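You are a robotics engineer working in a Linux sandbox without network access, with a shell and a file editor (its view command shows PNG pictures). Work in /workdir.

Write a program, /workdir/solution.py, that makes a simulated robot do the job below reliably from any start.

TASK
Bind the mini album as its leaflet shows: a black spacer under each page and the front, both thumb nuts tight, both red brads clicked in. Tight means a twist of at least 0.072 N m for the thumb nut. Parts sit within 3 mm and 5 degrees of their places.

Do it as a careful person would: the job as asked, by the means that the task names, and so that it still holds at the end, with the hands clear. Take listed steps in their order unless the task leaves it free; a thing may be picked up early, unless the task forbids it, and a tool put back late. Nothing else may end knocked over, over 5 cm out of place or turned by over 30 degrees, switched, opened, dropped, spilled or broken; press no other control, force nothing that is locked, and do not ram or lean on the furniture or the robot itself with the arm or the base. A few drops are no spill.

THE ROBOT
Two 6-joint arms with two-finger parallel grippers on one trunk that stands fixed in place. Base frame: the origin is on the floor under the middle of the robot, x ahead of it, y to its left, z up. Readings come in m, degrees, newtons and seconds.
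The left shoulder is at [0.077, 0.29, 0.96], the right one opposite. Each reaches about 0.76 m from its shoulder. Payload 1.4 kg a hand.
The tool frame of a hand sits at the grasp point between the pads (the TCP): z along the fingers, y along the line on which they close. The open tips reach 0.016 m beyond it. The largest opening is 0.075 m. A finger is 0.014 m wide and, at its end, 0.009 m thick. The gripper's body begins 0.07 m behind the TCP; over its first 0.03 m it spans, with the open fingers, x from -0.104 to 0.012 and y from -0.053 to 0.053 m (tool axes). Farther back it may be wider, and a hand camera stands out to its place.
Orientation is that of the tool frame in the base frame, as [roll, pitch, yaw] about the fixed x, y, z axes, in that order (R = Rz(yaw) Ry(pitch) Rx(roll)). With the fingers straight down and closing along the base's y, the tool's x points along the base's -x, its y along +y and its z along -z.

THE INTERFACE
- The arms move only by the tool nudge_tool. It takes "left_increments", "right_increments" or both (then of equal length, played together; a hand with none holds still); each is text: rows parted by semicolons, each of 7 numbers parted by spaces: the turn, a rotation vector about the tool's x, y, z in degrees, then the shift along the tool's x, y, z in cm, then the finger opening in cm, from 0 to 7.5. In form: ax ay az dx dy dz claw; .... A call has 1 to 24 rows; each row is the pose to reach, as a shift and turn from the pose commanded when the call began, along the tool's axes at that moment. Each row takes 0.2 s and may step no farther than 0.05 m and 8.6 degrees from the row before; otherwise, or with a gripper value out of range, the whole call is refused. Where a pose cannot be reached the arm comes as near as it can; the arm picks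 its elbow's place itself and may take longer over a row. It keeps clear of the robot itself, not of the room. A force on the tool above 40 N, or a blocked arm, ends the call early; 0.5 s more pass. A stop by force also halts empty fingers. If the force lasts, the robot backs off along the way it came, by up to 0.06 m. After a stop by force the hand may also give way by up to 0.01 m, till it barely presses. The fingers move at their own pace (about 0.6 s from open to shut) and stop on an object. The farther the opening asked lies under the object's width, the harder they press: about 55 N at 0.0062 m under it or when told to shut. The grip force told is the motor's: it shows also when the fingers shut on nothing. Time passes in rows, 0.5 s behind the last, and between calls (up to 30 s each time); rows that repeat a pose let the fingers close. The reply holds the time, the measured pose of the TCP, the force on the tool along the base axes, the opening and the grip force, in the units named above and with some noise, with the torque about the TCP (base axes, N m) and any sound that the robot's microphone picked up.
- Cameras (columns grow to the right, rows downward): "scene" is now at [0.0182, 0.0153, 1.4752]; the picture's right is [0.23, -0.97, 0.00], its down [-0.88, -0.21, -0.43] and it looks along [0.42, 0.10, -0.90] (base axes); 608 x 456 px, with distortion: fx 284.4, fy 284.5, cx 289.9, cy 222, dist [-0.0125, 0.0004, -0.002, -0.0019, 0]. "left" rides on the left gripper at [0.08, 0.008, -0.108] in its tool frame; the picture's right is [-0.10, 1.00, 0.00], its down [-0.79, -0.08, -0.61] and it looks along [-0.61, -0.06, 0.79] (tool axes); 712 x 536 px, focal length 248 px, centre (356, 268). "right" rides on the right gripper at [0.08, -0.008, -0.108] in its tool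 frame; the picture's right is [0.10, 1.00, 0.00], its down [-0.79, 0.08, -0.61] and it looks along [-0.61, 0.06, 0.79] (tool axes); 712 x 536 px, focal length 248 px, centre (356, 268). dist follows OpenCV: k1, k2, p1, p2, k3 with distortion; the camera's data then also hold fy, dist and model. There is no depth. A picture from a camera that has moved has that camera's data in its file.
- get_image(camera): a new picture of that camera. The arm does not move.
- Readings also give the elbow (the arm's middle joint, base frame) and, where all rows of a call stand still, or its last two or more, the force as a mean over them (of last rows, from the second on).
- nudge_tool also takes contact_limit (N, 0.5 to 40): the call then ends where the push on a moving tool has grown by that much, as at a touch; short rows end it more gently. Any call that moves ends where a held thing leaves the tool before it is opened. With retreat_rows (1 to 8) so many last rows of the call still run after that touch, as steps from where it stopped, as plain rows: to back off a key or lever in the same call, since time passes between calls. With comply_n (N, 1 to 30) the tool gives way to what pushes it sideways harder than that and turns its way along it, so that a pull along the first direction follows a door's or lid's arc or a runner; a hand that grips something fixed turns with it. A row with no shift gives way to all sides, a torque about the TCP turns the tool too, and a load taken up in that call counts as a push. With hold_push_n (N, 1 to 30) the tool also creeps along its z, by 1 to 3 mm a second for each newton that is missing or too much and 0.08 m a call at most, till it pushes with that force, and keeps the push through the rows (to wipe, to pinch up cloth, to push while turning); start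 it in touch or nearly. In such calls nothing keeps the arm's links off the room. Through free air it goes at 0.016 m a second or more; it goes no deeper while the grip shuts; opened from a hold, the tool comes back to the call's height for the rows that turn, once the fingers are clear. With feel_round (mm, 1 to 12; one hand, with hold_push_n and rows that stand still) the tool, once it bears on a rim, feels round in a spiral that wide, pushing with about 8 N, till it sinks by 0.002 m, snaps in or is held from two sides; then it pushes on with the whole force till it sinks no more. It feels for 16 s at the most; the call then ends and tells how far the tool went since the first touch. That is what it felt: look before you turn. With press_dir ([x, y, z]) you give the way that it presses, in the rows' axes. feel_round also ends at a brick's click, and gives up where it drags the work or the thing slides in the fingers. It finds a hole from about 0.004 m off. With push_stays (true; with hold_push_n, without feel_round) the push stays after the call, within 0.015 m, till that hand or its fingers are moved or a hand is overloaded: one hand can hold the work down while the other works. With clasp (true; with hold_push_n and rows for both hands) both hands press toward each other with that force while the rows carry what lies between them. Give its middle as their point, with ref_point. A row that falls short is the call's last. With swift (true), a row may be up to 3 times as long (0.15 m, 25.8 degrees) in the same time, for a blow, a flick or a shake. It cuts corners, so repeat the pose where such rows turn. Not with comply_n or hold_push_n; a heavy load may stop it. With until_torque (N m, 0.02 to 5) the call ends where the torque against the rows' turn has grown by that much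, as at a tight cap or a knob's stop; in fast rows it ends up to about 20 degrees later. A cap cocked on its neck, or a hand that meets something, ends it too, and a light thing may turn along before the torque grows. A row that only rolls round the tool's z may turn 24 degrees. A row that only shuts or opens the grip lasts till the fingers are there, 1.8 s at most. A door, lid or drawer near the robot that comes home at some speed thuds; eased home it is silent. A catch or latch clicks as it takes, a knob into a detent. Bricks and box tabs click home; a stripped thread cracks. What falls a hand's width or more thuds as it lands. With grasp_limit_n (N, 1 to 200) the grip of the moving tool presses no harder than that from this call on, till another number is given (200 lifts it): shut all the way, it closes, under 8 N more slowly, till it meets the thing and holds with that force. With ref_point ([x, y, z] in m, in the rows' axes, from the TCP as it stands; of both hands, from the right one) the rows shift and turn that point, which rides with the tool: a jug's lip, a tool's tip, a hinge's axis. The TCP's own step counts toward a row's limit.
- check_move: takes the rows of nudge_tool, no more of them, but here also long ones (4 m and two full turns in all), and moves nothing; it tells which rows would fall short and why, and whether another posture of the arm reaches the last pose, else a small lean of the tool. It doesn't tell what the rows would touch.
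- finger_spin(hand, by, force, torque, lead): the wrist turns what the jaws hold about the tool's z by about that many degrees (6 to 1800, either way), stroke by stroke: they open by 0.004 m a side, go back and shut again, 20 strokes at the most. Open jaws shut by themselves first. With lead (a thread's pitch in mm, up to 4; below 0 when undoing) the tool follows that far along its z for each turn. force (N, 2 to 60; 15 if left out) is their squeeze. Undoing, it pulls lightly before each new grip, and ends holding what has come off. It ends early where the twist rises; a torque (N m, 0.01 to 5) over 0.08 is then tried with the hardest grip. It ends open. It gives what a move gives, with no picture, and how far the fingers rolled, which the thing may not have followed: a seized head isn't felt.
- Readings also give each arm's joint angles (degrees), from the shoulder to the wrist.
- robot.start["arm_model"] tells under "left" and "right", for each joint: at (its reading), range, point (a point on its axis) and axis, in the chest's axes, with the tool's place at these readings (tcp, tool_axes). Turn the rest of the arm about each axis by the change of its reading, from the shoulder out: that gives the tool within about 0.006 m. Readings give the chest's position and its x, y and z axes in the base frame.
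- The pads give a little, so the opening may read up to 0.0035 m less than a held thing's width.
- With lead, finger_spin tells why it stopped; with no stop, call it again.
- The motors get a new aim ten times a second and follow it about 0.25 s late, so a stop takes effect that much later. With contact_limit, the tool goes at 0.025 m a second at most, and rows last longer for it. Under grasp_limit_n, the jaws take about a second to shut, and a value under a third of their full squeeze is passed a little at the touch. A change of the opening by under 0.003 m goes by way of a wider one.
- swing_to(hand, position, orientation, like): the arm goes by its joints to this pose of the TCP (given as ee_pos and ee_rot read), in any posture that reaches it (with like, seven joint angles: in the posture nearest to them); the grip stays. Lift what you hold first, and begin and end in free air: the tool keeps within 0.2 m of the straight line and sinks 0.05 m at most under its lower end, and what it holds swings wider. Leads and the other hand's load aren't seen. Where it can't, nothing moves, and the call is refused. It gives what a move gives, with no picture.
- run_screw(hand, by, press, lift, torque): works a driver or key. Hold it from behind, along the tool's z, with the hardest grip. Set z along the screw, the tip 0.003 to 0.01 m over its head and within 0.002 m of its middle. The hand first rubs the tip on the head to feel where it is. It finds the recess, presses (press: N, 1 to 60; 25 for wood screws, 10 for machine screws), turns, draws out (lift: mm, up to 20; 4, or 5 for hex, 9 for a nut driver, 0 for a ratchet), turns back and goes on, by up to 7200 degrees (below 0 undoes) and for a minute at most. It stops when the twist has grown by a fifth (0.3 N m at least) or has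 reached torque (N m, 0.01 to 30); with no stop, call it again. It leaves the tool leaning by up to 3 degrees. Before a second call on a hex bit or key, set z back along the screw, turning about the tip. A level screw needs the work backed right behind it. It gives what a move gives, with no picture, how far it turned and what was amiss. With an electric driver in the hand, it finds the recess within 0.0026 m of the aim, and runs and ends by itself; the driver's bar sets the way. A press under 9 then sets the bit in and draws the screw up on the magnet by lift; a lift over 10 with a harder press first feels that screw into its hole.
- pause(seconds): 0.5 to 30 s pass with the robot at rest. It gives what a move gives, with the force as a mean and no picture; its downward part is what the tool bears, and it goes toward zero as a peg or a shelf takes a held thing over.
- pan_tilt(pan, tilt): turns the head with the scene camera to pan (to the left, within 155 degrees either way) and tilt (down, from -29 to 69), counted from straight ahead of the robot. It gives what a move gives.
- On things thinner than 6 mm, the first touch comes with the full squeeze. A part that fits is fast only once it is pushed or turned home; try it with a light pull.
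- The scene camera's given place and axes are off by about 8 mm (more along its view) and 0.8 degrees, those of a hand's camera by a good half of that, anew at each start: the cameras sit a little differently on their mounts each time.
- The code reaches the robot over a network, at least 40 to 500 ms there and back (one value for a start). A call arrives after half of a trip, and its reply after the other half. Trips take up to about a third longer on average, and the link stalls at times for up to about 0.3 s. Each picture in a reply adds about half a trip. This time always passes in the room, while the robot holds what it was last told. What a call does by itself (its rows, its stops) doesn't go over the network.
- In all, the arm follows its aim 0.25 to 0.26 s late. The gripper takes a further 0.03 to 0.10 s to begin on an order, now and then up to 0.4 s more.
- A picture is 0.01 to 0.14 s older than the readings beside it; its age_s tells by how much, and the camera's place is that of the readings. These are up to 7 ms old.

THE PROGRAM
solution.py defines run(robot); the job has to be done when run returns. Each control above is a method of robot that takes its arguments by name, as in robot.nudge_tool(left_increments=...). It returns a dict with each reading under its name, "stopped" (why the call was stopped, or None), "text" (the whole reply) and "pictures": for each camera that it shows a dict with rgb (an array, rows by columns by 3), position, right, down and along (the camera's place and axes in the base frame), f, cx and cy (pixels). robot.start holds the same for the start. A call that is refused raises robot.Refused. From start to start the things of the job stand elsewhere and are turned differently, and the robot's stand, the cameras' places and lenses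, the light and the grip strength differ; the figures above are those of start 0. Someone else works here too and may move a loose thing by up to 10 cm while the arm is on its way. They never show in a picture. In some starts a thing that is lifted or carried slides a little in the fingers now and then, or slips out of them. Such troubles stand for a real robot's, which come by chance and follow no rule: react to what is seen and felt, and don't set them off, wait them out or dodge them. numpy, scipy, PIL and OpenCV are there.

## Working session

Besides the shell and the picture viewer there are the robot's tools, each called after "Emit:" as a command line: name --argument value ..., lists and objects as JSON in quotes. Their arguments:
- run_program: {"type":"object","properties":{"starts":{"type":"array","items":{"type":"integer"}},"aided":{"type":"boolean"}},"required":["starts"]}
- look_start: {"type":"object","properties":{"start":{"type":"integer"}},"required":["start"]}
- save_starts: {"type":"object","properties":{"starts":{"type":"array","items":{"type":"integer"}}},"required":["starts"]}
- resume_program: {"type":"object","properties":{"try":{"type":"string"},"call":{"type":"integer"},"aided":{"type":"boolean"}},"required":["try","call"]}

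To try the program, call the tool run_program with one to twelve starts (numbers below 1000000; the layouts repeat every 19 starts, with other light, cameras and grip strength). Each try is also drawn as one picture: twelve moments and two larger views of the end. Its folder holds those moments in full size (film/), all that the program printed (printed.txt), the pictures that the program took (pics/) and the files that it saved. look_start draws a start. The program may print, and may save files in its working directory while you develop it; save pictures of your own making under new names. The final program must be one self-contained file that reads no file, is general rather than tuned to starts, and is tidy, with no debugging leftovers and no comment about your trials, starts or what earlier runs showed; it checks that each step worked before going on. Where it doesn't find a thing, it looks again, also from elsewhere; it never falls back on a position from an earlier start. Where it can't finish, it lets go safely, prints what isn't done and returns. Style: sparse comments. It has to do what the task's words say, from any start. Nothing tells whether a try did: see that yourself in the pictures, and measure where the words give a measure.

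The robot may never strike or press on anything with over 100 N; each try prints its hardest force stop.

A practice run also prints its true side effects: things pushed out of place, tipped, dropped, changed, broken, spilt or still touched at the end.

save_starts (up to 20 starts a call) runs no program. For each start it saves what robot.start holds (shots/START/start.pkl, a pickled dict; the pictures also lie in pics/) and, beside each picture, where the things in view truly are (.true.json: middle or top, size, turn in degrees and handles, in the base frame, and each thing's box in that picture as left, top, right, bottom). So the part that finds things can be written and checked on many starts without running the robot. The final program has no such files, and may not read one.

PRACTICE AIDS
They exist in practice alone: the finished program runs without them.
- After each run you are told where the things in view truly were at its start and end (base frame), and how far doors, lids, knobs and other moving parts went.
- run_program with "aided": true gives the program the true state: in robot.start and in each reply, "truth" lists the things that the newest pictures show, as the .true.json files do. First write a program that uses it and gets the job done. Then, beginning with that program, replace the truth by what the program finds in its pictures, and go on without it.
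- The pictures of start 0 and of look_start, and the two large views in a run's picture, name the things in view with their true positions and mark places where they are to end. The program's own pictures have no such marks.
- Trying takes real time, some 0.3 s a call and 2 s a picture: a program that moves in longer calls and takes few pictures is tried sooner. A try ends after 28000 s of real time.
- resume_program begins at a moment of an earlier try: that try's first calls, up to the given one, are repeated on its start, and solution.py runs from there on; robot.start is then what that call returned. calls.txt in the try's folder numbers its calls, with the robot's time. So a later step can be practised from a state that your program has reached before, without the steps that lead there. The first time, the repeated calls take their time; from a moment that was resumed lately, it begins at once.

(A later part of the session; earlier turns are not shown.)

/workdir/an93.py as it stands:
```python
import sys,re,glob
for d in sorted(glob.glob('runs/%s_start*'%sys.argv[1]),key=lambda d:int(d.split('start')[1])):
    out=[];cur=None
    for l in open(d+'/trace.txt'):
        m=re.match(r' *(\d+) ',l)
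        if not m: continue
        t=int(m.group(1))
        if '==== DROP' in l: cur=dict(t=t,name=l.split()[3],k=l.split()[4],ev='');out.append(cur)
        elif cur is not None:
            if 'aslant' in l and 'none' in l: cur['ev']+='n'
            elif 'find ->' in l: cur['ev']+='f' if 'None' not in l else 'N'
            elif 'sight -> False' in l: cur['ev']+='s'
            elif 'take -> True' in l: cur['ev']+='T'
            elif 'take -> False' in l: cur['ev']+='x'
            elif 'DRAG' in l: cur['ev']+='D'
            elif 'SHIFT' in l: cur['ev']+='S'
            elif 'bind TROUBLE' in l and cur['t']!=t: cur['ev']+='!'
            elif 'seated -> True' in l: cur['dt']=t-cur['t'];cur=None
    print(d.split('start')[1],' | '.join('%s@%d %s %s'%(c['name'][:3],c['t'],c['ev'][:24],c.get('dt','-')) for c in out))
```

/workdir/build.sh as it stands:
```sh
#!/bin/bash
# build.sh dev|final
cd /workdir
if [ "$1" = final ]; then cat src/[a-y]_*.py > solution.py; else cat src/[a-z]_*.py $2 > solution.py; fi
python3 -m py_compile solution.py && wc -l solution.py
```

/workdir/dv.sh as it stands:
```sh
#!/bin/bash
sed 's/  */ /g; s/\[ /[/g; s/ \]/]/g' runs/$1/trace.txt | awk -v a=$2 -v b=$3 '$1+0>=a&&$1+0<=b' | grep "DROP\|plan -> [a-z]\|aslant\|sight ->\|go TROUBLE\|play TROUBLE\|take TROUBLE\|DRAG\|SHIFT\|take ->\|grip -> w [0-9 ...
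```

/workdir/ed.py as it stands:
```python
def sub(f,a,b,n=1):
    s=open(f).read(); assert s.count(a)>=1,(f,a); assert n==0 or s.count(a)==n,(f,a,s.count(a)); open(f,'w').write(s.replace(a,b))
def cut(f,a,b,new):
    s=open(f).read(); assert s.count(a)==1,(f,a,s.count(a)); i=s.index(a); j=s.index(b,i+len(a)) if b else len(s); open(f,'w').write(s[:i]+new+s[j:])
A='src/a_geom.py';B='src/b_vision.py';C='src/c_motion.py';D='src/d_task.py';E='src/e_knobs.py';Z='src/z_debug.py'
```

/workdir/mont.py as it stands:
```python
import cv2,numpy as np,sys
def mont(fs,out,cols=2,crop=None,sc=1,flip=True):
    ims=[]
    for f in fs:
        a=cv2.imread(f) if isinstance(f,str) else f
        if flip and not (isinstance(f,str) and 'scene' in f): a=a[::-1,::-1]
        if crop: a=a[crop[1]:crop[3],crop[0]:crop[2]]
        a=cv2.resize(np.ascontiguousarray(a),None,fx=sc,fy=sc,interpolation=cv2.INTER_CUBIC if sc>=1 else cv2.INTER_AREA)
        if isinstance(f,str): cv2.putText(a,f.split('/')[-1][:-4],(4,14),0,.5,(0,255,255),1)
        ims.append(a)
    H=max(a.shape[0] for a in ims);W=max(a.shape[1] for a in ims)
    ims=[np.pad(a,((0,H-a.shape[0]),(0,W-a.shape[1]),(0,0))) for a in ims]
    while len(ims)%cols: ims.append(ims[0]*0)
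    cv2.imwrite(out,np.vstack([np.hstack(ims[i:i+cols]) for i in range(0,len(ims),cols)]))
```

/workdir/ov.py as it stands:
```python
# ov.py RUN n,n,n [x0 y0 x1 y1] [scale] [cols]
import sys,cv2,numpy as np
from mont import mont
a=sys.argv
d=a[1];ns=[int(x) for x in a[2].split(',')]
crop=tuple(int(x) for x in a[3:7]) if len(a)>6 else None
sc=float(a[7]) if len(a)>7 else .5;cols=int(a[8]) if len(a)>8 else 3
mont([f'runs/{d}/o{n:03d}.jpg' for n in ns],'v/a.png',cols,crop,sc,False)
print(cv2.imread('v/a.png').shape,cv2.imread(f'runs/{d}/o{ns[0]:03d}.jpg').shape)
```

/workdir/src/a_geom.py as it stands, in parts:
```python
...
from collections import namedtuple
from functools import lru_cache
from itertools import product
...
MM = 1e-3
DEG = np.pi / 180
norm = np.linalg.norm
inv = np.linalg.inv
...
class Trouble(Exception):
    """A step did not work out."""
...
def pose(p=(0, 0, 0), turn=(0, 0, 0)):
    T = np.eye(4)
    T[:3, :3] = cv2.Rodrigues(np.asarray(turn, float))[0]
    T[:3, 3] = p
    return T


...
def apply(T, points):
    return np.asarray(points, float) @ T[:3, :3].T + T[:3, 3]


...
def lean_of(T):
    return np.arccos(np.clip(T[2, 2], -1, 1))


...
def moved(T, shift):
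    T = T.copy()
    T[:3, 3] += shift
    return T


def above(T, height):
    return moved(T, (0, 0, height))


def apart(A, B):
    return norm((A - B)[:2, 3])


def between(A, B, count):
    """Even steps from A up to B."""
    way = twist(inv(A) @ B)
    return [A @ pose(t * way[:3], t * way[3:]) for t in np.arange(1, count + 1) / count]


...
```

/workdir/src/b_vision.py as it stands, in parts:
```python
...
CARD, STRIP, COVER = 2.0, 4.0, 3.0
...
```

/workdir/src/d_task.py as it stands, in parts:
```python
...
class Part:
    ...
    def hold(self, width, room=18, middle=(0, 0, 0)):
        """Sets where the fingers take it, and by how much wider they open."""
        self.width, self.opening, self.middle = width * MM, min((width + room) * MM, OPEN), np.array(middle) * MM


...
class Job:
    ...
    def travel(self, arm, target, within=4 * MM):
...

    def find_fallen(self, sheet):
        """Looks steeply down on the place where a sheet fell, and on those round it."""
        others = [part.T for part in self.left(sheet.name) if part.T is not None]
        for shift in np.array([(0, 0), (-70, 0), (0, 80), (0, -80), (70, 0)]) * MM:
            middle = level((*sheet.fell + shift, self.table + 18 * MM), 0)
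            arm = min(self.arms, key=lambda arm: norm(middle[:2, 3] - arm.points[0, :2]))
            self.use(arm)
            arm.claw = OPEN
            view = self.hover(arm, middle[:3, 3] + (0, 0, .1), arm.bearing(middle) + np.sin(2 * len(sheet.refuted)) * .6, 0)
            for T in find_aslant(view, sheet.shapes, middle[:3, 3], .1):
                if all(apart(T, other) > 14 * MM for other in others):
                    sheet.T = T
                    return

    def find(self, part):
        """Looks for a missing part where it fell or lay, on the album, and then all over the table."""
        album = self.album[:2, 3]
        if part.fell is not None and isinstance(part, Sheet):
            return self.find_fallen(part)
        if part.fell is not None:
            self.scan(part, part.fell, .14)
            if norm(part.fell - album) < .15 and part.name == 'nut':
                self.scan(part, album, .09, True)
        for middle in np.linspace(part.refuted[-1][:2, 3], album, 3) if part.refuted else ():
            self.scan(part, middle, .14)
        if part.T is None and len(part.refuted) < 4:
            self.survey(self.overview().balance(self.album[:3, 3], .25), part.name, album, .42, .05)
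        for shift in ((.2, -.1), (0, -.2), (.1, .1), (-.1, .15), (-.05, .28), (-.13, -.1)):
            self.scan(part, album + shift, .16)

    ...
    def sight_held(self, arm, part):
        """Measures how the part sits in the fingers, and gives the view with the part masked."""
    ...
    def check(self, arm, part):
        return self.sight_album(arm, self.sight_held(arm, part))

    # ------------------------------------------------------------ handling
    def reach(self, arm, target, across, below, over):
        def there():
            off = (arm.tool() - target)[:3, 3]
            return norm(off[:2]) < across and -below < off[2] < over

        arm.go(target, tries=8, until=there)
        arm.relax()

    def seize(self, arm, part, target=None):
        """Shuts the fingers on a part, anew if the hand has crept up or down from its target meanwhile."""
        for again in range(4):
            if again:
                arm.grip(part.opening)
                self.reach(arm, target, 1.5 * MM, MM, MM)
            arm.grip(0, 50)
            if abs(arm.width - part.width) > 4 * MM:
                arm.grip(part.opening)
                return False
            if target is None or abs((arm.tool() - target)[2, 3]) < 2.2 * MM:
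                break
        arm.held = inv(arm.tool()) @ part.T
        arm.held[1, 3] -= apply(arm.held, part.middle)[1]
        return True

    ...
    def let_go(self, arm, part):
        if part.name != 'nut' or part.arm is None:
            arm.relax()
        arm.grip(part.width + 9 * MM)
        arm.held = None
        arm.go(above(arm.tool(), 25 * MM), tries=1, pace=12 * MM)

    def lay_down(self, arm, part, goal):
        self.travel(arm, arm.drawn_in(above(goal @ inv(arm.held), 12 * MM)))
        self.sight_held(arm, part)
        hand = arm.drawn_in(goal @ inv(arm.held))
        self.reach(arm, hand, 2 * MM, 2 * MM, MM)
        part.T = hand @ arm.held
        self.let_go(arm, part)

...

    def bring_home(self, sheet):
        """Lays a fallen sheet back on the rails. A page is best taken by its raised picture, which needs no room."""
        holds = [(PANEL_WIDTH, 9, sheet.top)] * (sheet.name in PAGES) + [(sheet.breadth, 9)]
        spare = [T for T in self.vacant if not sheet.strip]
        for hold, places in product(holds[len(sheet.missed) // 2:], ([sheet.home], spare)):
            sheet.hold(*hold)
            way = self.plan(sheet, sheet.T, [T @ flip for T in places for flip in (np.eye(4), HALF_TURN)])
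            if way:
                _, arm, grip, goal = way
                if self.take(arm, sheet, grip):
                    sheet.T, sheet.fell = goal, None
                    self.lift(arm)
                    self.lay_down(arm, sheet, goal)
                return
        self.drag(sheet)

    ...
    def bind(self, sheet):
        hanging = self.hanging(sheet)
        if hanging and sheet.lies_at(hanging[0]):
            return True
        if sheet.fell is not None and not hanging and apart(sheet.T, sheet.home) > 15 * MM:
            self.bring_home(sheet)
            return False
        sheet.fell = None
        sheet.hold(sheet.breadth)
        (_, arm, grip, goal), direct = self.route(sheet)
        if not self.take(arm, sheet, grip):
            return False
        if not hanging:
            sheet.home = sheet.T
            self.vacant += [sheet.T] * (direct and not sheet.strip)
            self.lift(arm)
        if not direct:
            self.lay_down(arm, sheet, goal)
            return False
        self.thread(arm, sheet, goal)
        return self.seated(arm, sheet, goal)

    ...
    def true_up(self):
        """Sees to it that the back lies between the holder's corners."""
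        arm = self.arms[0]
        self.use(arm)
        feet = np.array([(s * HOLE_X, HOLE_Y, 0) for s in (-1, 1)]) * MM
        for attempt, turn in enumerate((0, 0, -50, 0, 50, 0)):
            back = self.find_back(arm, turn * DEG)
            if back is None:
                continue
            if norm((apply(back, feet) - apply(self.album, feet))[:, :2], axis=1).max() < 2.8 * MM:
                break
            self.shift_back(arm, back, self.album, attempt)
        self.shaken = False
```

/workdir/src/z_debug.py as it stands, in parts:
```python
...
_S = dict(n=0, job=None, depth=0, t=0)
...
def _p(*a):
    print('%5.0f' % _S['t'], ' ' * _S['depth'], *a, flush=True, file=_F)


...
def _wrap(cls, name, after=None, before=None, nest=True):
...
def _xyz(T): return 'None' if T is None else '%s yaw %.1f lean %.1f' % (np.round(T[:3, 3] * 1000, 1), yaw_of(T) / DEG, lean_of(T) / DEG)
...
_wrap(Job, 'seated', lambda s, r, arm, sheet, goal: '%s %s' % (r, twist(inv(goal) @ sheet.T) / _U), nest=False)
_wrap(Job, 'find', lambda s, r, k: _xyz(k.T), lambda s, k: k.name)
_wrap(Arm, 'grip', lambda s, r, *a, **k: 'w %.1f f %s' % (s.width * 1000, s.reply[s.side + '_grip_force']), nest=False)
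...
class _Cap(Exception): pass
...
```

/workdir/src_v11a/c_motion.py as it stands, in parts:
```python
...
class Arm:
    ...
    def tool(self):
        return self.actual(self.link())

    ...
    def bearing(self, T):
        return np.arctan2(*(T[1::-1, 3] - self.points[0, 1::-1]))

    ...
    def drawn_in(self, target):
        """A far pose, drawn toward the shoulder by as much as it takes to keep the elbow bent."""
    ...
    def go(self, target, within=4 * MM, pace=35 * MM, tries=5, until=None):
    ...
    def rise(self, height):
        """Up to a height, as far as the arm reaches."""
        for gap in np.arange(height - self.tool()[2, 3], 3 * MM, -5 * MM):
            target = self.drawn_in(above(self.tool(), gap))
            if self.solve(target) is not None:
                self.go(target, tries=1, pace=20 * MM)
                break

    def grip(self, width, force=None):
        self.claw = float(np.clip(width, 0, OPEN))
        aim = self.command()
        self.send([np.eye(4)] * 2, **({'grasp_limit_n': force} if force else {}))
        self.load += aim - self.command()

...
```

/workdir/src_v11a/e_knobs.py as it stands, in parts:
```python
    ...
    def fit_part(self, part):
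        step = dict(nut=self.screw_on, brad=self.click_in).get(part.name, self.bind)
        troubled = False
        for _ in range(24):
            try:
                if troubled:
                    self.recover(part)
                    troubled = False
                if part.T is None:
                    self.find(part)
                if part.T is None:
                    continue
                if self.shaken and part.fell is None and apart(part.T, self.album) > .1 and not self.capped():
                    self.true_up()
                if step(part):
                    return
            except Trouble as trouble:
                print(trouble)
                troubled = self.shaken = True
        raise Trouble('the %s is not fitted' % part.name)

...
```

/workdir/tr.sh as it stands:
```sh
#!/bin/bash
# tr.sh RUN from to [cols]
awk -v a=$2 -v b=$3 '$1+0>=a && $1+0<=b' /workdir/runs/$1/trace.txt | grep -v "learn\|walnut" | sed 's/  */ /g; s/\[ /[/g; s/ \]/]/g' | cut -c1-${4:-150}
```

```bash
cd /workdir; cat > p12.py <<'EOF'
from ed import *
sub(A,"from functools import","from contextlib import suppress\nfrom functools import")
sub(D,"""    def find_fallen(self, sheet):""","""    def find_fallen(self, sheet, turn):""")
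sub(D,"arm.bearing(middle) + np.sin(2 * len(sheet.refuted)) * .6, 0)","arm.bearing(middle) + turn, 0)")
sub(D,"""                if all(apart(T, other) > 14 * MM for other in others):
""","""                lies = lean_of(T) < 45 * DEG and -6 * MM < T[2, 3] - self.table < 65 * MM
                if lies and all(apart(T, other) > 14 * MM for other in others):
""")
sub(D,"    def find(self, part):","    def find(self, part, attempt):")
sub(D,"return self.find_fallen(part)","return self.find_fallen(part, (0, 0, 35, -35)[attempt % 4] * DEG)")
sub(D,"""            arm.grip(0, 50)
""","""            arm.grip(0, 50)
            if part.name == 'spacer' and part.fell is not None and MM < arm.width < (STRIP + 1) * MM:
                part.hold(STRIP)
""")
sub(D,"""        self.sight_held(arm, part)
        hand = arm.drawn_in(goal""","""        with suppress(Trouble):
            self.sight_held(arm, part)
        hand = arm.drawn_in(goal""")
sub(D,"""    def bring_home(self, sheet):""","""    def topple(self, arm, strip, goal):
        \"\"\"Lets go of a spacer that has turned on edge in the fingers, so far aslant that it falls flat.\"\"\"
        hand = max((above(goal @ pose(turn=(s * 30 * DEG, 0, 0)) @ inv(arm.held), 7 * MM) for s in (-1, 1)), key=arm.ease)
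        self.travel(arm, arm.drawn_in(above(hand, 12 * MM)))
        self.reach(arm, hand, 2 * MM, 2 * MM, 2 * MM)
        self.let_go(arm, strip)
        strip.T, strip.fell = None, goal[:2, 3]

    def bring_home(self, sheet):""")
sub(D,"""                    self.lay_down(arm, sheet, goal)
                return
""","""                    put_down = self.lay_down if sheet.width > STRIP * MM else self.topple
                    put_down(arm, sheet, goal)
                return
""")
sub(D,"not hanging and apart(sheet.T, sheet.home) > 15 * MM:","not hanging and (apart(sheet.T, sheet.home) > 15 * MM or lean_of(sheet.T) > 5 * DEG):")
sub(E,"""        troubled = False
        for _ in range(24):
""","""        troubled, unfound = False, 0
        for attempt in range(24):
""")
sub(E,"""                    self.find(part)
                if part.T is None:
                    continue
""","""                    self.find(part, attempt)
                unfound += part.T is None
                if unfound > 4:
                    break
                if part.T is None:
                    continue
""")
sub(Z,"_wrap(Job, 'find', lambda s, r, k: _xyz(k.T), lambda s, k: k.name)","_wrap(Job, 'find', lambda s, r, k, *a: _xyz(k.T), lambda s, k, *a: k.name)\n_wrap(Job, 'topple', None, lambda s, *a: '==== TOPPLE')")
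EOF
python3 p12.py; ./build.sh final; python3 lint.py; ./dv.sh 025_start95 571 640; echo; ./dv.sh 025_start96 91 230; echo;  ./dv.sh 025_start98 870 1060; grep "==== back\|TRUE " runs/025_start98/trace.txt | sed 's/  */ /g' | awk '/TRUE /{t=$0; next} {print substr($0,1,90), "|", t}' | cut -c1-170 | tail -12
```

```text
1912 solution.py
unused globals ['run']
unknown attrs {'score', 'seen'}
unused methods set() unused attrs set()
 571 grip w 0.0 f 42.5
 571 DROP cream 13
 575 aslant o082 [412.3 -87.9 782.2] yaw -4.6 lean 24.0 score 0.97 agree 1.00
 575 plan cream w34 cost 8 right grip [-4. -8. 16.] tilt 15
 582 sight True [412. -86.8 780.7] yaw -4.9 lean 24.2
 586 sight True [412.2 -86.9 780.9] yaw -4.7 lean 24.3
 592 grip w 36.6 f 55.2
 592 take True
 605 go TROUBLE a pose is out of reach
 611 plan cream w58 cost 7 right grip [-3. 0. 12.] tilt 10
 618 sight True [503.6 -139. 769.5] yaw 54.7 lean 0.4
 622 sight True [503.5 -139.5 768.3] yaw 54.7 lean 0.5
 625 grip w 56.6 f 55.2
 625 take True

 91 grip w 0.0 f 40.2
 91 DROP spacer 14
 95 aslant o016 [513. 28.7 766.] yaw -135.6 lean 3.4 score 1.00 agree 1.00
 95 aslant o016 [437. -0.3 754.1] yaw 142.1 lean 22.2 score 0.97 agree 1.00
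 95 aslant o016 [483.2 63.8 761.6] yaw 44.8 lean 1.0 score 0.96 agree 1.00
 95 aslant o016 [461.7 42.6 759.3] yaw 44.4 lean 7.9 score 0.55 agree 1.00
 95 drag DRAG
 95 plan spacer w0 cost 16 left grip [5. -0. 13.] tilt 20
 111 sight True [437.1 1.3 755.6] yaw 141.9 lean 21.7
 113 sight True [437.5 1.1 756.4] yaw 141.8 lean 22.3
 126 aslant o019 [489.8 74.1 763.4] yaw 45.0 lean 1.3 score 0.99 agree 1.00
 126 aslant o019 [451.3 103.4 767.3] yaw 44.5 lean 10.5 score 0.97 agree 1.00
 126 aslant o019 [437.4 2.1 752.] yaw 140.4 lean 6.4 score 0.96 agree 1.00
 126 aslant o019 [429.1 79.5 766.] yaw -133.3 lean 8.2 score 0.57 agree 0.99
 126 plan spacer w16 cost 67 right grip [-14. 0. 12.] tilt 30
 137 sight True [440. -0.2 750.3] yaw 140.3 lean 1.0
 140 sight True [438.7 1.2 749.6] yaw 140.3 lean 0.4
 145 take TROUBLE something is in the way of the fingers
 148 plan spacer w16 cost 64 right grip [-27. 0. 13.] tilt 20
 151 go TROUBLE the right arm falls short of a pose
 151 take TROUBLE the right arm falls short of a pose
 152 plan spacer w16 cost 70 right grip [-13. 0. 12.] tilt 35
 156 sight True [438.8 1.1 750.5] yaw 140.5 lean 0.9
 159 sight True [438.5 1.3 750.1] yaw 140.4 lean 0.2
 163 take TROUBLE something is in the way of the fingers
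 166 drag DRAG
 166 plan spacer w0 cost 12 right grip [4. -0. 13.] tilt 15
 169 sight True [438.8 0.7 749.5] yaw 140.5 lean 0.3
 171 sight True [438.9 0.5 749.3] yaw 140.4 lean 0.4
 190 aslant o026 [450.7 0.2 751.1] yaw 140.4 lean 1.7 score 0.99 agree 1.00
 190 aslant o026 [449.6 103.8 768.7] yaw 44.0 lean 8.4 score 0.99 agree 1.00
 190 aslant o026 [489.7 74. 762.1] yaw 45.3 lean 0.7 score 0.94 agree 1.00
 190 aslant o026 [447.2 98.9 765.1] yaw 36.6 lean 21.5 score 0.77 agree 1.00
 190 plan spacer w16 cost 19 right grip [7. -0. 13.] tilt 25
 202 sight True [452.7 -1.3 749.7] yaw 140.6 lean 0.2
 203 sight True [452.4 -0.7 749.5] yaw 140.6 lean 0.1
 208 grip w 14.5 f 51.7
 208 take True
 225 plan spacer w16 cost 13 right grip [7. -0. 13.] tilt 25

 870 DROP green 6
 875 aslant o108 [299.9 67. 765.] yaw -100.8 lean 30.4 score 0.99 agree 0.88
 875 plan green w34 cost 18 right grip [-9. -8. 16.] tilt 10
 890 sight True [299.7 67.9 767.1] yaw -101.6 lean 29.8
 892 sight True [299.5 68.1 766.3] yaw -101.6 lean 29.8
 898 take TROUBLE something is in the way of the fingers
 901 plan green w34 cost 22 right grip [12. -8. 15.] tilt 0
 905 sight True [300.5 68. 767.] yaw -102.1 lean 30.3
 909 sight True [300.4 67.9 767.] yaw -102.2 lean 30.3
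 917 grip w 32.8 f 45.1
 917 take True
 941 shift_back SHIFT
 954 grip w 3.8 f 22.1
 971 shift_back SHIFT
 983 grip w 3.7 f 24.9
 1001 plan green w58 cost 14 right grip [-9. 0. 12.] tilt 10
 1008 sight True [275.6 124.8 761.9] yaw -139.8 lean 0.6
 1010 sight True [275.5 125. 761.9] yaw -139.9 lean 0.6
 1014 grip w 56.7 f 45.1
 1020 grip w 56.8 f 44.7
 1020 take True
 1056 seated True [-0.77 -1.4 -0.19 1.09 -0.04 -0.05]
 1056 plan spacer w16 cost 13 left grip [-4. 0. 13.] tilt 15
 281 find_back -> ==== back [ 0.26 -2.06 1.33 -0.58 -0.02 -0.14] |  281 TRUE back [ 0.7 -0.7 18. ] y-45 t0
 467 find_back -> ==== back [-0.01 -1.32 1.04 -0.67 1.74 0.63] |  467 TRUE back [ 0.7 -0.7 18. ] y-45 t0
 594 find_back -> ==== back [ 0.47 -1.36 1.72 1.04 -0.42 -0.47] |  594 TRUE back [ 0.7 -0.7 18. ] y-45 t0
 739 find_back -> ==== back [ 0.36 -1.81 0.18 -0.14 1. -0.18] |  739 TRUE back [ 0.7 -0.7 18. ] y-45 t0
 941 find_back -> ==== back [-0.35 -2.8 0.45 0.1 -0.25 -0.22] |  941 TRUE back [-0.7 -0.7 18. ] y-45 t0
 971 find_back -> ==== back [ 0.33 3.24 2.43 3.13 -0. -0.29] |  971 TRUE back [-0. 4.2 20. ] y-45 t3
 1001 find_back -> ==== back [0.22 1.02 2.38 2.13 0.26 0.84] |  1001 TRUE back [-0. 1.4 20. ] y-44 t3
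 1196 find_back -> ==== back [-0.15 -0.74 0.11 0.97 -0.24 -0.28] |  1196 TRUE back [-0.7 -0.7 18. ] y-45 t0
```

```bash
cd /workdir; cat > p13.py <<'EOF'
from ed import *
sub(D,"""            if norm((apply(back, feet) - apply(self.album, feet))[:, :2], axis=1).max() < 2.8 * MM:
                break
""","""            aside = norm((apply(back, feet) - apply(self.album, feet))[:, :2], axis=1).max()
            if aside < 2.8 * MM or aside + np.clip((back - self.album)[2, 3], 0, 2 * MM) < 4.4 * MM:
                break
""")
sub(D,"""        arm.grip(part.width + 9 * MM)
""","""        arm.grip(max(arm.width, part.width) + 9 * MM)
""")
EOF
python3 p13.py; cat > x7.py <<'EOF'

def _patch(job, start):
    _S['cap'] = 2600
    rng = np.random.default_rng(int(abs(start['left_ee_pos'][0]) * 1e4 + abs(start['right_ee_pos'][1]) * 1e5))
    N = 7
    picks = {0, 2, 4, 6}
    order = list(job.todo)
    thread0 = job.thread
    def thread(arm, sheet, goal):
        if getattr(sheet, 'dropped', False) or order.index(sheet) not in picks: return thread0(arm, sheet, goal)
        sheet.dropped = True
        arm.rise(job.album[2, 3] + 68 * MM)
        end = moved(goal, job.album[:3, :3] @ (0, (-12 if sheet.strip else -22) * MM, 0)) @ inv(arm.held); end[2, 3] = arm.tool()[2, 3]
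        k = rng.integers(12, 24); arm.go(arm.drawn_in(between(arm.tool(), end, 20)[min(k, 19)]), tries=1)
        arm.grip(sheet.width + 12 * MM); arm.grip(0)
        print('DROP', sheet.name, k, round(_S['t']), end='; '); _p('==== DROP', sheet.name, k)
        raise Trouble('.')
    job.thread = thread
    approach0 = job.approach
    def approach(arm, sheet, grip):
        ok = approach0(arm, sheet, grip)
        if ok and sheet.fell is not None and sheet.width > .01 and lean_of(sheet.T) > 5 * DEG and not getattr(sheet, 'spoilt', False):
            sheet.spoilt = True
            roll = np.arcsin(sheet.T[2, 1]); _p('==== SPOIL', roll / DEG)
            sheet.T = sheet.T @ pose(turn=(-roll - np.sign(roll) * 8 * DEG, 0, 0))
        return ok
    job.approach = approach
    fit0 = job.fit_part
    def fit_part(part):
        if order.index(part) >= N: raise _Cap()
        fit0(part)
    job.fit_part = fit_part
    _S['watch'] = ('album back',)
EOF
./build.sh dev x7.py; sed -i "s/elif 'SHIFT' in l/elif 'TOPPLE' in l: cur['ev']+='P'\n            elif 'SPOIL' in l: cur['ev']+='~'\n            elif 'SHIFT' in l/" an93.py; sed -i 's/\\|SHIFT/\\|SHIFT\\|TOPPLE\\|SPOIL/' dv.sh
```

```text
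2128 solution.py
```

Emit:
run_program --starts '[103,104,105,106,107,108]' --aided true

```text
start 103: the program ran to its end; ended at 957 s after 518 calls; force stops 0; side effects: none; picture: runs/026_start103/film.png
truly, at the start (base frame, m): spacer strip middle [0.428, 0.125, 0.76], turned 45.0 degrees; album page middle [0.272, 0.127, 0.761], turned -137.0 degrees; spacer strip middle [0.461, 0.092, 0.76], turned 45.0 degrees; album page middle [0.572, -0.208, 0.761], turned 45.0 degrees; spacer strip middle [0.495, 0.059, 0.76], turned 45.0 degrees; album page middle [0.509, -0.144, 0.761], turned 45.0 degrees; spacer strip middle [0.528, 0.026, 0.76], turned 45.0 degrees; album page middle [0.211, 0.193, 0.761], turned -137.0 degrees; spacer strip middle [0.561, -0.008, 0.76], turned 45.0 degrees; album front middle [0.36, 0.218, 0.759], turned -37.0 degrees; thumb nut middle [0.599, -0.069, 0.752], turned -115.0 degrees; berry brad middle [0.656, -0.053, 0.757], turned -129.0 degrees; thumb nut middle [0.664, -0.16, 0.752], turned -146.0 degrees; berry brad middle [0.694, -0.085, 0.757], turned -129.0 degrees; album back middle [0.377, -0.026, 0.778], turned -45.0 degrees; red gift box right lid wing middle [0.205, 0.432, 0.746], turned to 0.0 degrees (shut 90.0, open 0.0)
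truly, at the end (base frame, m): spacer strip middle [0.431, 0.128, 0.76], turned 44.0 degrees; album page middle [0.377, -0.027, 0.767], turned -45.0 degrees; spacer strip middle [0.391, -0.011, 0.78], turned -45.0 degrees; album page middle [0.377, -0.026, 0.772], turned -45.0 degrees; spacer strip middle [0.392, -0.012, 0.774], turned -45.0 degrees; album page middle [0.377, -0.026, 0.778], turned -45.0 degrees; spacer strip middle [0.391, -0.012, 0.768], turned -45.0 degrees; album page middle [0.211, 0.193, 0.761], turned -137.0 degrees; spacer strip middle [0.391, -0.012, 0.762], turned -45.0 degrees; album front middle [0.36, 0.218, 0.759], turned -37.0 degrees; thumb nut middle [0.599, -0.069, 0.752], turned -115.0 degrees; berry brad middle [0.656, -0.053, 0.757], turned -129.0 degrees; thumb nut middle [0.664, -0.16, 0.752], turned -146.0 degrees; berry brad middle [0.694, -0.085, 0.757], turned -129.0 degrees; album back middle [0.377, -0.026, 0.778], turned -45.0 degrees; spacer rest middle [0.497, 0.061, 0.751], turned -46.0 degrees
truly, parts that move: red gift box right lid wing turns from 90 (shut) to 0 (open) degrees: 0 at the start, 0 to 0 on the way, 0 at the end; red gift box tuck flap turns from 90 (shut) to 0 (open) degrees: -0 at the start, -0 to -0 on the way, -0 at the end; red gift box right back ear turns from 90 (shut) to 0 (open) degrees: 0 at the start, 0 to 0 on the way, 0 at the end; red gift box lid turns from 90 (shut) to 0 (open) degrees: -0 at the start, -0 to -0 on the way, -0 at the end; red gift box right inner wall turns from 90 (shut) to 0 (open) degrees: 0 at the start, 0 to 0 on the way, 0 at the end
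DROP spacer 16 96; .
the left arm was stopped: stopped in row 15 (left hand): the held thing left the tool; the commanded pose is now the measured one
DROP spacer 17 366; .
something is in the way of the fingers
the right arm falls short of a pose
the right arm falls short of a pose
DROP spacer 13 615; .
something is in the way of the fingers
DROP spacer 16 849; .
cap; left 7

start 104: the program ran to its end; ended at 748 s after 371 calls; force stops 0; side effects: none; picture: runs/026_start104/film.png
truly, at the start (base frame, m): spacer strip middle [0.411, 0.162, 0.76], turned 44.0 degrees; album page middle [0.268, 0.123, 0.761], turned -140.0 degrees; spacer strip middle [0.444, 0.128, 0.76], turned 44.0 degrees; album page middle [0.563, -0.187, 0.761], turned 49.0 degrees; spacer strip middle [0.476, 0.094, 0.76], turned 44.0 degrees; album page middle [0.495, -0.128, 0.761], turned 49.0 degrees; spacer strip middle [0.509, 0.06, 0.76], turned 44.0 degrees; album page middle [0.21, 0.192, 0.761], turned -140.0 degrees; spacer strip middle [0.541, 0.026, 0.76], turned 44.0 degrees; album front middle [0.319, 0.286, 0.759], turned -37.0 degrees; thumb nut middle [0.596, -0.076, 0.752], turned -132.0 degrees; berry brad middle [0.637, -0.037, 0.757], turned -126.0 degrees; thumb nut middle [0.62, 0.024, 0.752], turned -111.0 degrees; berry brad middle [0.677, -0.067, 0.757], turned -126.0 degrees; album back middle [0.377, -0.026, 0.778], turned -45.0 degrees; page rest middle [0.239, 0.157, 0.751], turned -50.0 degrees
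truly, at the end (base frame, m): spacer strip middle [0.412, 0.162, 0.76], turned 44.0 degrees; album page middle [0.376, -0.025, 0.767], turned -45.0 degrees; spacer strip middle [0.391, -0.011, 0.78], turned -45.0 degrees; album page middle [0.376, -0.026, 0.772], turned -45.0 degrees; spacer strip middle [0.391, -0.011, 0.774], turned -45.0 degrees; album page middle [0.377, -0.026, 0.778], turned -45.0 degrees; spacer strip middle [0.391, -0.011, 0.768], turned -45.0 degrees; album page middle [0.21, 0.192, 0.761], turned -140.0 degrees; spacer strip middle [0.391, -0.011, 0.762], turned -45.0 degrees; album front middle [0.319, 0.286, 0.759], turned -37.0 degrees; thumb nut middle [0.596, -0.076, 0.752], turned -132.0 degrees; berry brad middle [0.637, -0.037, 0.757], turned -126.0 degrees; thumb nut middle [0.62, 0.024, 0.752], turned -111.0 degrees; berry brad middle [0.677, -0.067, 0.757], turned -126.0 degrees; album back middle [0.376, -0.026, 0.778], turned -45.0 degrees; spacer rest middle [0.476, 0.094, 0.751], turned -46.0 degrees
truly, parts that move: red gift box right lid wing turns from 90 (shut) to 0 (open) degrees: 0 at the start, 0 to 0 on the way, 0 at the end; red gift box right back ear turns from 90 (shut) to 0 (open) degrees: 0 at the start, 0 to 0 on the way, 0 at the end; red gift box lid turns from 90 (shut) to 0 (open) degrees: -0 at the start, -0 to -0 on the way, -0 at the end
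DROP spacer 18 100; .
DROP spacer 16 262; .
DROP spacer 16 460; .
DROP spacer 21 638; .
cap; left 7

start 105: the program ran to its end; ended at 733 s after 442 calls; force stops 0; side effects: none; picture: runs/026_start105/film.png
truly, at the start (base frame, m): spacer strip middle [0.419, 0.139, 0.76], turned 46.0 degrees; album page middle [0.272, 0.096, 0.761], turned -131.0 degrees; spacer strip middle [0.453, 0.107, 0.76], turned 46.0 degrees; album page middle [0.58, -0.195, 0.761], turned 60.0 degrees; spacer strip middle [0.486, 0.074, 0.76], turned 46.0 degrees; album page middle [0.502, -0.15, 0.761], turned 60.0 degrees; spacer strip middle [0.52, 0.041, 0.76], turned 46.0 degrees; album page middle [0.205, 0.155, 0.761], turned -131.0 degrees; spacer strip middle [0.553, 0.008, 0.76], turned 46.0 degrees; album front middle [0.334, 0.24, 0.759], turned -71.0 degrees; thumb nut middle [0.572, -0.059, 0.752], turned -159.0 degrees; berry brad middle [0.611, -0.017, 0.757], turned -118.0 degrees; thumb nut middle [0.666, -0.131, 0.752], turned -109.0 degrees; berry brad middle [0.656, -0.04, 0.757], turned -118.0 degrees; album back middle [0.377, -0.026, 0.778], turned -45.0 degrees; page rest middle [0.238, 0.125, 0.751], turned -41.0 degrees
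truly, at the end (base frame, m): spacer strip middle [0.419, 0.139, 0.76], turned 46.0 degrees; album page middle [0.377, -0.025, 0.767], turned -45.0 degrees; spacer strip middle [0.391, -0.011, 0.78], turned -45.0 degrees; album page middle [0.377, -0.025, 0.772], turned -45.0 degrees; spacer strip middle [0.391, -0.011, 0.774], turned -45.0 degrees; album page middle [0.377, -0.025, 0.778], turned -45.0 degrees; spacer strip middle [0.392, -0.01, 0.768], turned -45.0 degrees; album page middle [0.205, 0.155, 0.761], turned -131.0 degrees; spacer strip middle [0.392, -0.011, 0.762], turned -45.0 degrees; album front middle [0.334, 0.24, 0.759], turned -71.0 degrees; thumb nut middle [0.572, -0.059, 0.752], turned -159.0 degrees; berry brad middle [0.611, -0.017, 0.757], turned -118.0 degrees; thumb nut middle [0.666, -0.131, 0.752], turned -109.0 degrees; berry brad middle [0.656, -0.04, 0.757], turned -118.0 degrees; album back middle [0.377, -0.025, 0.778], turned -45.0 degrees; spacer rest middle [0.486, 0.074, 0.751], turned -44.0 degrees
truly, parts that move: red gift box right lid wing turns from 90 (shut) to 0 (open) degrees: 0 at the start, 0 to 0 on the way, 0 at the end; red gift box lid turns from 90 (shut) to 0 (open) degrees: -0 at the start, -0 to -0 on the way, -0 at the end
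DROP spacer 13 95; .
something is in the way of the fingers
something is in the way of the fingers
DROP spacer 17 304; .
DROP spacer 19 498; .
DROP spacer 23 657; .
cap; left 7

start 106: the program ran to its end; ended at 522 s after 283 calls; force stops 0; side effects: none; picture: runs/026_start106/film.png
truly, at the start (base frame, m): spacer strip middle [0.419, 0.136, 0.76], turned 44.0 degrees; album page middle [0.252, 0.111, 0.761], turned -153.0 degrees; spacer strip middle [0.451, 0.102, 0.76], turned 44.0 degrees; album page middle [0.595, -0.194, 0.761], turned 43.0 degrees; spacer strip middle [0.484, 0.068, 0.76], turned 44.0 degrees; album page middle [0.534, -0.128, 0.761], turned 43.0 degrees; spacer strip middle [0.516, 0.034, 0.76], turned 44.0 degrees; album page middle [0.21, 0.191, 0.761], turned -153.0 degrees; spacer strip middle [0.548, 0.0, 0.76], turned 44.0 degrees; album front middle [0.332, 0.254, 0.759], turned -50.0 degrees; thumb nut middle [0.618, -0.07, 0.752], turned -150.0 degrees; berry brad middle [0.698, -0.014, 0.757], turned -128.0 degrees; thumb nut middle [0.621, 0.015, 0.752], turned -125.0 degrees; berry brad middle [0.737, -0.045, 0.757], turned -128.0 degrees; cover rest middle [0.332, 0.254, 0.751], turned 40.0 degrees; album back middle [0.377, -0.026, 0.778], turned -45.0 degrees
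truly, at the end (base frame, m): spacer strip middle [0.423, 0.132, 0.76], turned 43.0 degrees; album page middle [0.377, -0.027, 0.767], turned -45.0 degrees; spacer strip middle [0.456, 0.097, 0.76], turned 43.0 degrees; album page middle [0.595, -0.194, 0.761], turned 43.0 degrees; spacer strip middle [0.506, 0.039, 0.76], turned -6.0 degrees; album page middle [0.534, -0.128, 0.761], turned 43.0 degrees; spacer strip middle [0.381, -0.013, 0.777], turned -45.0 degrees; album page middle [0.21, 0.191, 0.761], turned -153.0 degrees; album front middle [0.332, 0.254, 0.759], turned -50.0 degrees; thumb nut middle [0.618, -0.07, 0.752], turned -150.0 degrees; berry brad middle [0.698, -0.014, 0.757], turned -128.0 degrees; thumb nut middle [0.621, 0.015, 0.752], turned -125.0 degrees; berry brad middle [0.737, -0.045, 0.757], turned -128.0 degrees; red gift box right lid wing middle [0.205, 0.432, 0.746], turned to 0.0 degrees (shut 90.0, open 0.0); cover rest middle [0.332, 0.254, 0.751], turned 40.0 degrees; red gift box lid middle [0.14, 0.494, 0.746], turned to -0.0 degrees (shut 90.0, open 0.0)
truly, parts that move: red gift box right lid wing turns from 90 (shut) to 0 (open) degrees: 0 at the start, 0 to 0 on the way, 0 at the end; red gift box lid turns from 90 (shut) to 0 (open) degrees: -0 at the start, -0 to -0 on the way, -0 at the end
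DROP spacer 21 94; .
DROP spacer 12 249; .
the spacer is not in the fingers
the spacer lies out of reach
the spacer lies out of reach
the spacer lies out of reach
the spacer lies out of reach
the spacer lies out of reach
the spacer lies out of reach
the spacer lies out of reach
the spacer lies out of reach
the spacer lies out of reach
the spacer lies out of reach
the spacer is not fitted
Not done: spacer, red, spacer, cream, spacer, green, spacer, front, nut, nut, brad, brad

start 107: the program ran to its end; ended at 721 s after 384 calls; force stops 0; side effects: none; picture: runs/026_start107/film.png
truly, at the start (base frame, m): spacer strip middle [0.425, 0.152, 0.76], turned 44.0 degrees; album page middle [0.27, 0.079, 0.761], turned -139.0 degrees; spacer strip middle [0.457, 0.118, 0.76], turned 44.0 degrees; album page middle [0.604, -0.207, 0.761], turned 50.0 degrees; spacer strip middle [0.49, 0.084, 0.76], turned 44.0 degrees; album page middle [0.534, -0.149, 0.761], turned 50.0 degrees; spacer strip middle [0.522, 0.05, 0.76], turned 44.0 degrees; album page middle [0.211, 0.147, 0.761], turned -139.0 degrees; spacer strip middle [0.555, 0.016, 0.76], turned 44.0 degrees; album front middle [0.319, 0.282, 0.759], turned -50.0 degrees; thumb nut middle [0.582, -0.047, 0.752], turned -137.0 degrees; berry brad middle [0.614, -0.009, 0.757], turned -141.0 degrees; thumb nut middle [0.672, -0.133, 0.752], turned -141.0 degrees; berry brad middle [0.646, -0.048, 0.757], turned -141.0 degrees; page rest middle [0.24, 0.113, 0.751], turned -49.0 degrees; cover rest middle [0.319, 0.282, 0.751], turned 40.0 degrees
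truly, at the end (base frame, m): spacer strip middle [0.425, 0.152, 0.76], turned 44.0 degrees; album page middle [0.377, -0.026, 0.767], turned -45.0 degrees; spacer strip middle [0.392, -0.011, 0.78], turned -45.0 degrees; album page middle [0.378, -0.026, 0.772], turned -45.0 degrees; spacer strip middle [0.392, -0.011, 0.774], turned -45.0 degrees; album page middle [0.378, -0.026, 0.778], turned -45.0 degrees; spacer strip middle [0.391, -0.011, 0.768], turned 135.0 degrees; album page middle [0.211, 0.147, 0.761], turned -139.0 degrees; spacer strip middle [0.392, -0.011, 0.762], turned 135.0 degrees; album front middle [0.319, 0.282, 0.759], turned -50.0 degrees; thumb nut middle [0.582, -0.047, 0.752], turned -137.0 degrees; berry brad middle [0.614, -0.009, 0.757], turned -141.0 degrees; thumb nut middle [0.672, -0.133, 0.752], turned -141.0 degrees; berry brad middle [0.646, -0.048, 0.757], turned -141.0 degrees; album back middle [0.377, -0.026, 0.778], turned -45.0 degrees; spacer rest middle [0.49, 0.084, 0.751], turned -46.0 degrees
truly, parts that move: red gift box right lid wing turns from 90 (shut) to 0 (open) degrees: 0 at the start, 0 to 0 on the way, 0 at the end; red gift box right back ear turns from 90 (shut) to 0 (open) degrees: 0 at the start, 0 to 0 on the way, 0 at the end
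DROP spacer 15 102; .
DROP spacer 18 272; .
DROP spacer 18 434; .
DROP spacer 19 616; .
cap; left 7

start 108: the program ran to its end; ended at 762 s after 507 calls; force stops 0; side effects: none; picture: runs/026_start108/film.png
truly, at the start (base frame, m): spacer strip middle [0.432, 0.13, 0.76], turned 46.0 degrees; album page middle [0.29, 0.128, 0.761], turned -134.0 degrees; spacer strip middle [0.466, 0.098, 0.76], turned 46.0 degrees; album page middle [0.557, -0.209, 0.761], turned 39.0 degrees; spacer strip middle [0.5, 0.065, 0.76], turned 46.0 degrees; album page middle [0.501, -0.139, 0.761], turned 39.0 degrees; spacer strip middle [0.533, 0.032, 0.76], turned 46.0 degrees; album page middle [0.225, 0.19, 0.761], turned -134.0 degrees; spacer strip middle [0.567, 0.0, 0.76], turned 46.0 degrees; album front middle [0.319, 0.278, 0.759], turned -54.0 degrees; thumb nut middle [0.6, -0.106, 0.752], turned -142.0 degrees; berry brad middle [0.645, -0.053, 0.757], turned -129.0 degrees; thumb nut middle [0.67, -0.162, 0.752], turned -112.0 degrees; berry brad middle [0.683, -0.084, 0.757], turned -129.0 degrees; page rest middle [0.258, 0.159, 0.751], turned -44.0 degrees; cover rest middle [0.319, 0.278, 0.751], turned 36.0 degrees
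truly, at the end (base frame, m): spacer strip middle [0.432, 0.13, 0.76], turned 46.0 degrees; album page middle [0.4, -0.007, 0.767], turned -4.0 degrees; spacer strip middle [0.466, 0.098, 0.76], turned 46.0 degrees; album page middle [0.376, -0.026, 0.774], turned -45.0 degrees; spacer strip middle [0.5, 0.066, 0.76], turned 47.0 degrees; album page middle [0.501, -0.139, 0.761], turned 39.0 degrees; spacer strip middle [0.391, -0.011, 0.772], turned -44.0 degrees; album page middle [0.225, 0.19, 0.761], turned -134.0 degrees; spacer strip middle [0.39, -0.012, 0.762], turned -45.0 degrees; album front middle [0.319, 0.278, 0.759], turned -54.0 degrees; thumb nut middle [0.6, -0.106, 0.752], turned -142.0 degrees; berry brad middle [0.645, -0.053, 0.757], turned -129.0 degrees; thumb nut middle [0.67, -0.162, 0.752], turned -112.0 degrees; red gift box right lid wing middle [0.205, 0.432, 0.746], turned to 0.0 degrees (shut 90.0, open 0.0); cover rest middle [0.319, 0.278, 0.751], turned 36.0 degrees; red gift box lid middle [0.14, 0.493, 0.746], turned to -0.0 degrees (shut 90.0, open 0.0)
truly, parts that move: red gift box right lid wing turns from 90 (shut) to 0 (open) degrees: 0 at the start, 0 to 0 on the way, 0 at the end; red gift box lid turns from 90 (shut) to 0 (open) degrees: -0 at the start, -0 to -0 on the way, -0 at the end
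DROP spacer 20 94; .
DROP spacer 23 256; .
the spacer lies out of reach
the red is not fitted
Not done: red, spacer, cream, spacer, green, spacer, front, nut, nut, brad, brad
```

```bash
cd /workdir; python3 an93.py 026; ./dv.sh 026_start108 94 480 | head -60; cat st.sh
```

```text
103 spa@96 f~xTT 109 | spa@366 fDfsxf!!!TT 153 | spa@615 f!xDfTT 156 | spa@849 fTT 107
104 spa@100 fTT 81 | spa@262 fxTT 108 | spa@460 fTT 101 | spa@638 f~TT 109
105 spa@95 f!!DfTT 142 | spa@304 f~TT 106 | spa@498 fTT 85 | spa@657 fTT 76
106 spa@94 fTT 83 | spa@249 f~xxDfTT!fD!fD!fxD!fxD!f -
107 spa@102 f~TT 81 | spa@272 f~TT 85 | spa@434 fTT 102 | spa@616 f~TT 104
108 spa@94 fTT 88 | spa@256 fD!f~TPfT 107
 94 grip w 0.2 f 42.4
 94 DROP spacer 20
 99 aslant o016 [371.7 -14.8 774.4] yaw 135.0 lean 15.3 score 0.97 agree 1.00
 99 plan spacer w16 cost 18 right grip [9. -0. 12.] tilt 35
 106 sight True [371. -12. 774.8] yaw 134.9 lean 3.6
 109 sight True [371.1 -11.2 773.8] yaw 135.1 lean 1.6
 114 grip w 14.6 f 54.8
 114 take True
 138 plan spacer w16 cost 19 right grip [9. -0. 12.] tilt 35
 142 sight True [559. 9.6 763.] yaw -134.1 lean 1.3
 144 sight True [560.5 8.9 762.3] yaw -134.3 lean 0.8
 147 grip w 15.0 f 54.6
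 147 take True
 182 seated True [0.2 0.27 1.09 -0.16 -0.31 -0.39]
 182 plan blue w58 cost 10 right grip [3. -0. 12.] tilt 10
 190 sight True [281.6 136.1 764.7] yaw -134.0 lean 0.1
 191 sight True [281.8 136.3 765.] yaw -134.0 lean 0.3
 194 grip w 56.4 f 54.9
 200 grip w 56.7 f 54.7
 200 take True
 233 seated True [2.1 -1.02 0.82 0.34 0.08 0.02]
 233 plan spacer w16 cost 16 right grip [-8. 0. 12.] tilt 30
 241 sight True [524.7 37.4 765.1] yaw 45.8 lean 0.7
 244 sight True [524.4 37.7 765.9] yaw 45.8 lean 0.4
 247 grip w 14.7 f 55.0
 247 take True
 256 grip w 0.0 f 42.6
 256 DROP spacer 23
 262 aslant o041 [379.3 -0.5 748.7] yaw -42.0 lean 9.9 score 0.77 agree 0.99
 262 aslant o041 [359.2 24.7 740.9] yaw 134.5 lean 11.9 score 0.61 agree 0.88
 262 drag DRAG
 269 aslant o042 [375.4 -15.1 778.2] yaw 134.6 lean 9.5 score 0.82 agree 1.00
 269 aslant o042 [356.7 12.7 759.4] yaw 137.6 lean 9.2 score 0.67 agree 0.90
 269 aslant o042 [391.2 -18.2 751.7] yaw -45.4 lean 10.0 score 0.65 agree 0.91
 269 plan spacer w16 cost 35 right grip [8. -0. 12.] tilt 30
 280 sight True [372.8 -11.7 780.9] yaw 134.9 lean 15.5
 282 sight True [373.3 -11. 779.8] yaw 135.0 lean 16.3
 282 SPOIL 16.28249412556206
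 287 grip w 2.5 f 54.7
 287 take True
 289 topple TOPPLE
 309 aslant o045 [465.3 100. 773.3] yaw 46.0 lean 11.3 score 1.00 agree 1.00
 309 aslant o045 [531.8 38.1 774.8] yaw -131.5 lean 1.6 score 1.00 agree 1.00
 309 aslant o045 [498.9 67. 775.2] yaw -133.7 lean 3.3 score 0.99 agree 1.00
 309 aslant o045 [444.6 78.1 771.4] yaw 48.7 lean 21.8 score 0.57 agree 0.99
 309 plan spacer w16 cost 22 right grip [8. -0. 12.] tilt 30
 321 sight True [523.2 40.3 766.9] yaw -132.1 lean 1.7
 325 sight True [522.9 40.7 764.9] yaw -132.2 lean 0.8
 330 grip w 14.7 f 55.1
 330 take True
 363 seated True [-0.49 5.56 1.32 2.19 -6.96 1.38]
 370 shift_back SHIFT
 378 grip w 3.9 f 28.9
 395 plan red w58 cost 9 right grip [-4. 0. 13.] tilt 15
 401 sight True [548.1 -203.5 760.5] yaw 38.8 lean 0.4
 403 sight True [547.7 -202.9 760.] yaw 38.8 lean 0.5
 406 grip w 56.8 f 55.2
 406 take True
 441 seated False [0.67 0.18 1.58 10.38 -0.05 -0.05]
 441 plan red w58 cost 7 right grip [-3. 0. 12.] tilt 10
#!/bin/bash
# st.sh RUN from to : compact threading trace
./tr.sh $1 $2 $3 200 | grep -v " go " | awk '/ o[0-9]+ /{o=$2; f=$4} /feel/{s=$4 $5} /play ->/{sub(/.*off /,""); sub(/ M .*/,""); p=$0} /check ->/{t=$1; sub(/.*-> /,""); print t, o, f, s, $0, "|", p; p="";s=""} /====|plan|seated|TROUBLE/{print}'
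```

```bash
cd /workdir; ./st.sh 026_start108 200 234 | cut -c1-150; ./st.sh 026_start108 330 364 | cut -c1-150; grep -n " o0[3-6][0-9] " runs/026_start108/trace.txt | awk '{print $2,$3}' | sort -u -k2,2 | tr '\n' ';' | cut -c1-600; python3 ov.py 026_start108 37,41,44,45,49,56 200 250 824 842 .55 3
```

```text
207 o032 0.95  [-0.08 -21.96 17.15 -0.08 -22.28 17.46] | 
208 o033 0.95  [0. -0.06 2.68 0. 0.06 2.42] | 
214 o034 0.95 [2.52.5] [-0.3 -0.9 -3.78 -0.3 -1.05 -3.66] | [-0.09 -1.2 -4.56] [-0.13 -0.09 -0.11] F [-0.4, -1.9, 0.3]
220 o035 0.92 [1.81.8] [-1.06 -0.53 -7.55 -1.06 -0.51 -7.39] | [-0.73 -0.62 -0.2] [-0.09 -0.18 -0.01] F [-1.4, -1.5, 1.5]
226 o036 0.9 [3.13.1] [-0.91 -0.67 -12.35 -0.91 -0.98 -12.49] | [-1.12 -0.81 -5.07] [-0.11 -0.1 -0.25] F [-2.4, -1.6, 0.8]
229 o037 0.89  [-0.11 -0.83 -31.1 -0.11 -1.07 -31.02] | [-0.31 -0.75 -0.66] [-0.09 -0.13 -0.3] F [0.1, 0.4, 0.9]
 233 seated -> True [2.1 -1.02 0.82 0.34 0.08 0.02]
 233 bind ==== spacer call 122
 233 plan -> spacer w16 cost 16 right grip [-8. 0. 12.] tilt 30
337 o048 0.95  [0.32 -11.78 16.18 0.32 -11.92 16.84] | 
340 o049 0.96  [0.53 -0.15 1.62 0.53 -0.16 1.83] | 
347 o050 0.77 [2.52.5] [-1.53 -2.48 -5.6 -1.53 -2.04 -6.34] | [-1.59 -2.15 -6.72] [-0.68 0.58 0.38] F [-5.8, -5.8, 0.3]
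354 o051 0.81 [1.81.8] [-0.78 -2.67 -11.94 -0.78 -2.29 -12.51] | [-0.52 -2. -5.18] [-0.7 0.23 0.3] F [-1.4, -0.7, 0.0]
358 o052 0.81  [-0.83 -3.6 -25.55 -0.83 -3.25 -25.71] | [-0.1 -1.98 1.02] [-0.62 0.21 0.25] F [-1.1, -1.9, 1.4]
 363 seated -> True [-0.49 5.56 1.32 2.19 -6.96 1.38]
 363 true_up ==== TRUEUP
262 ====;190 o030;191 o031;207 o032;208 o033;214 o034;220 o035;226 o036;229 o037;233 o038;241 o039;244 o040;280 o043;282 o044;321 o046;325 o047;337 o048;340 o049;347 o050;354 o051;358 o052;363 o053;370 o054;395 o055;401 o056;403 o057;413 o058;416 o059;422 o060;428 o061;434 o062;437 o063;441 o064;444 o065;446 o066;449 o067;452 o068;457 o069;
(652, 1029, 3) (842, 1024, 3)
```

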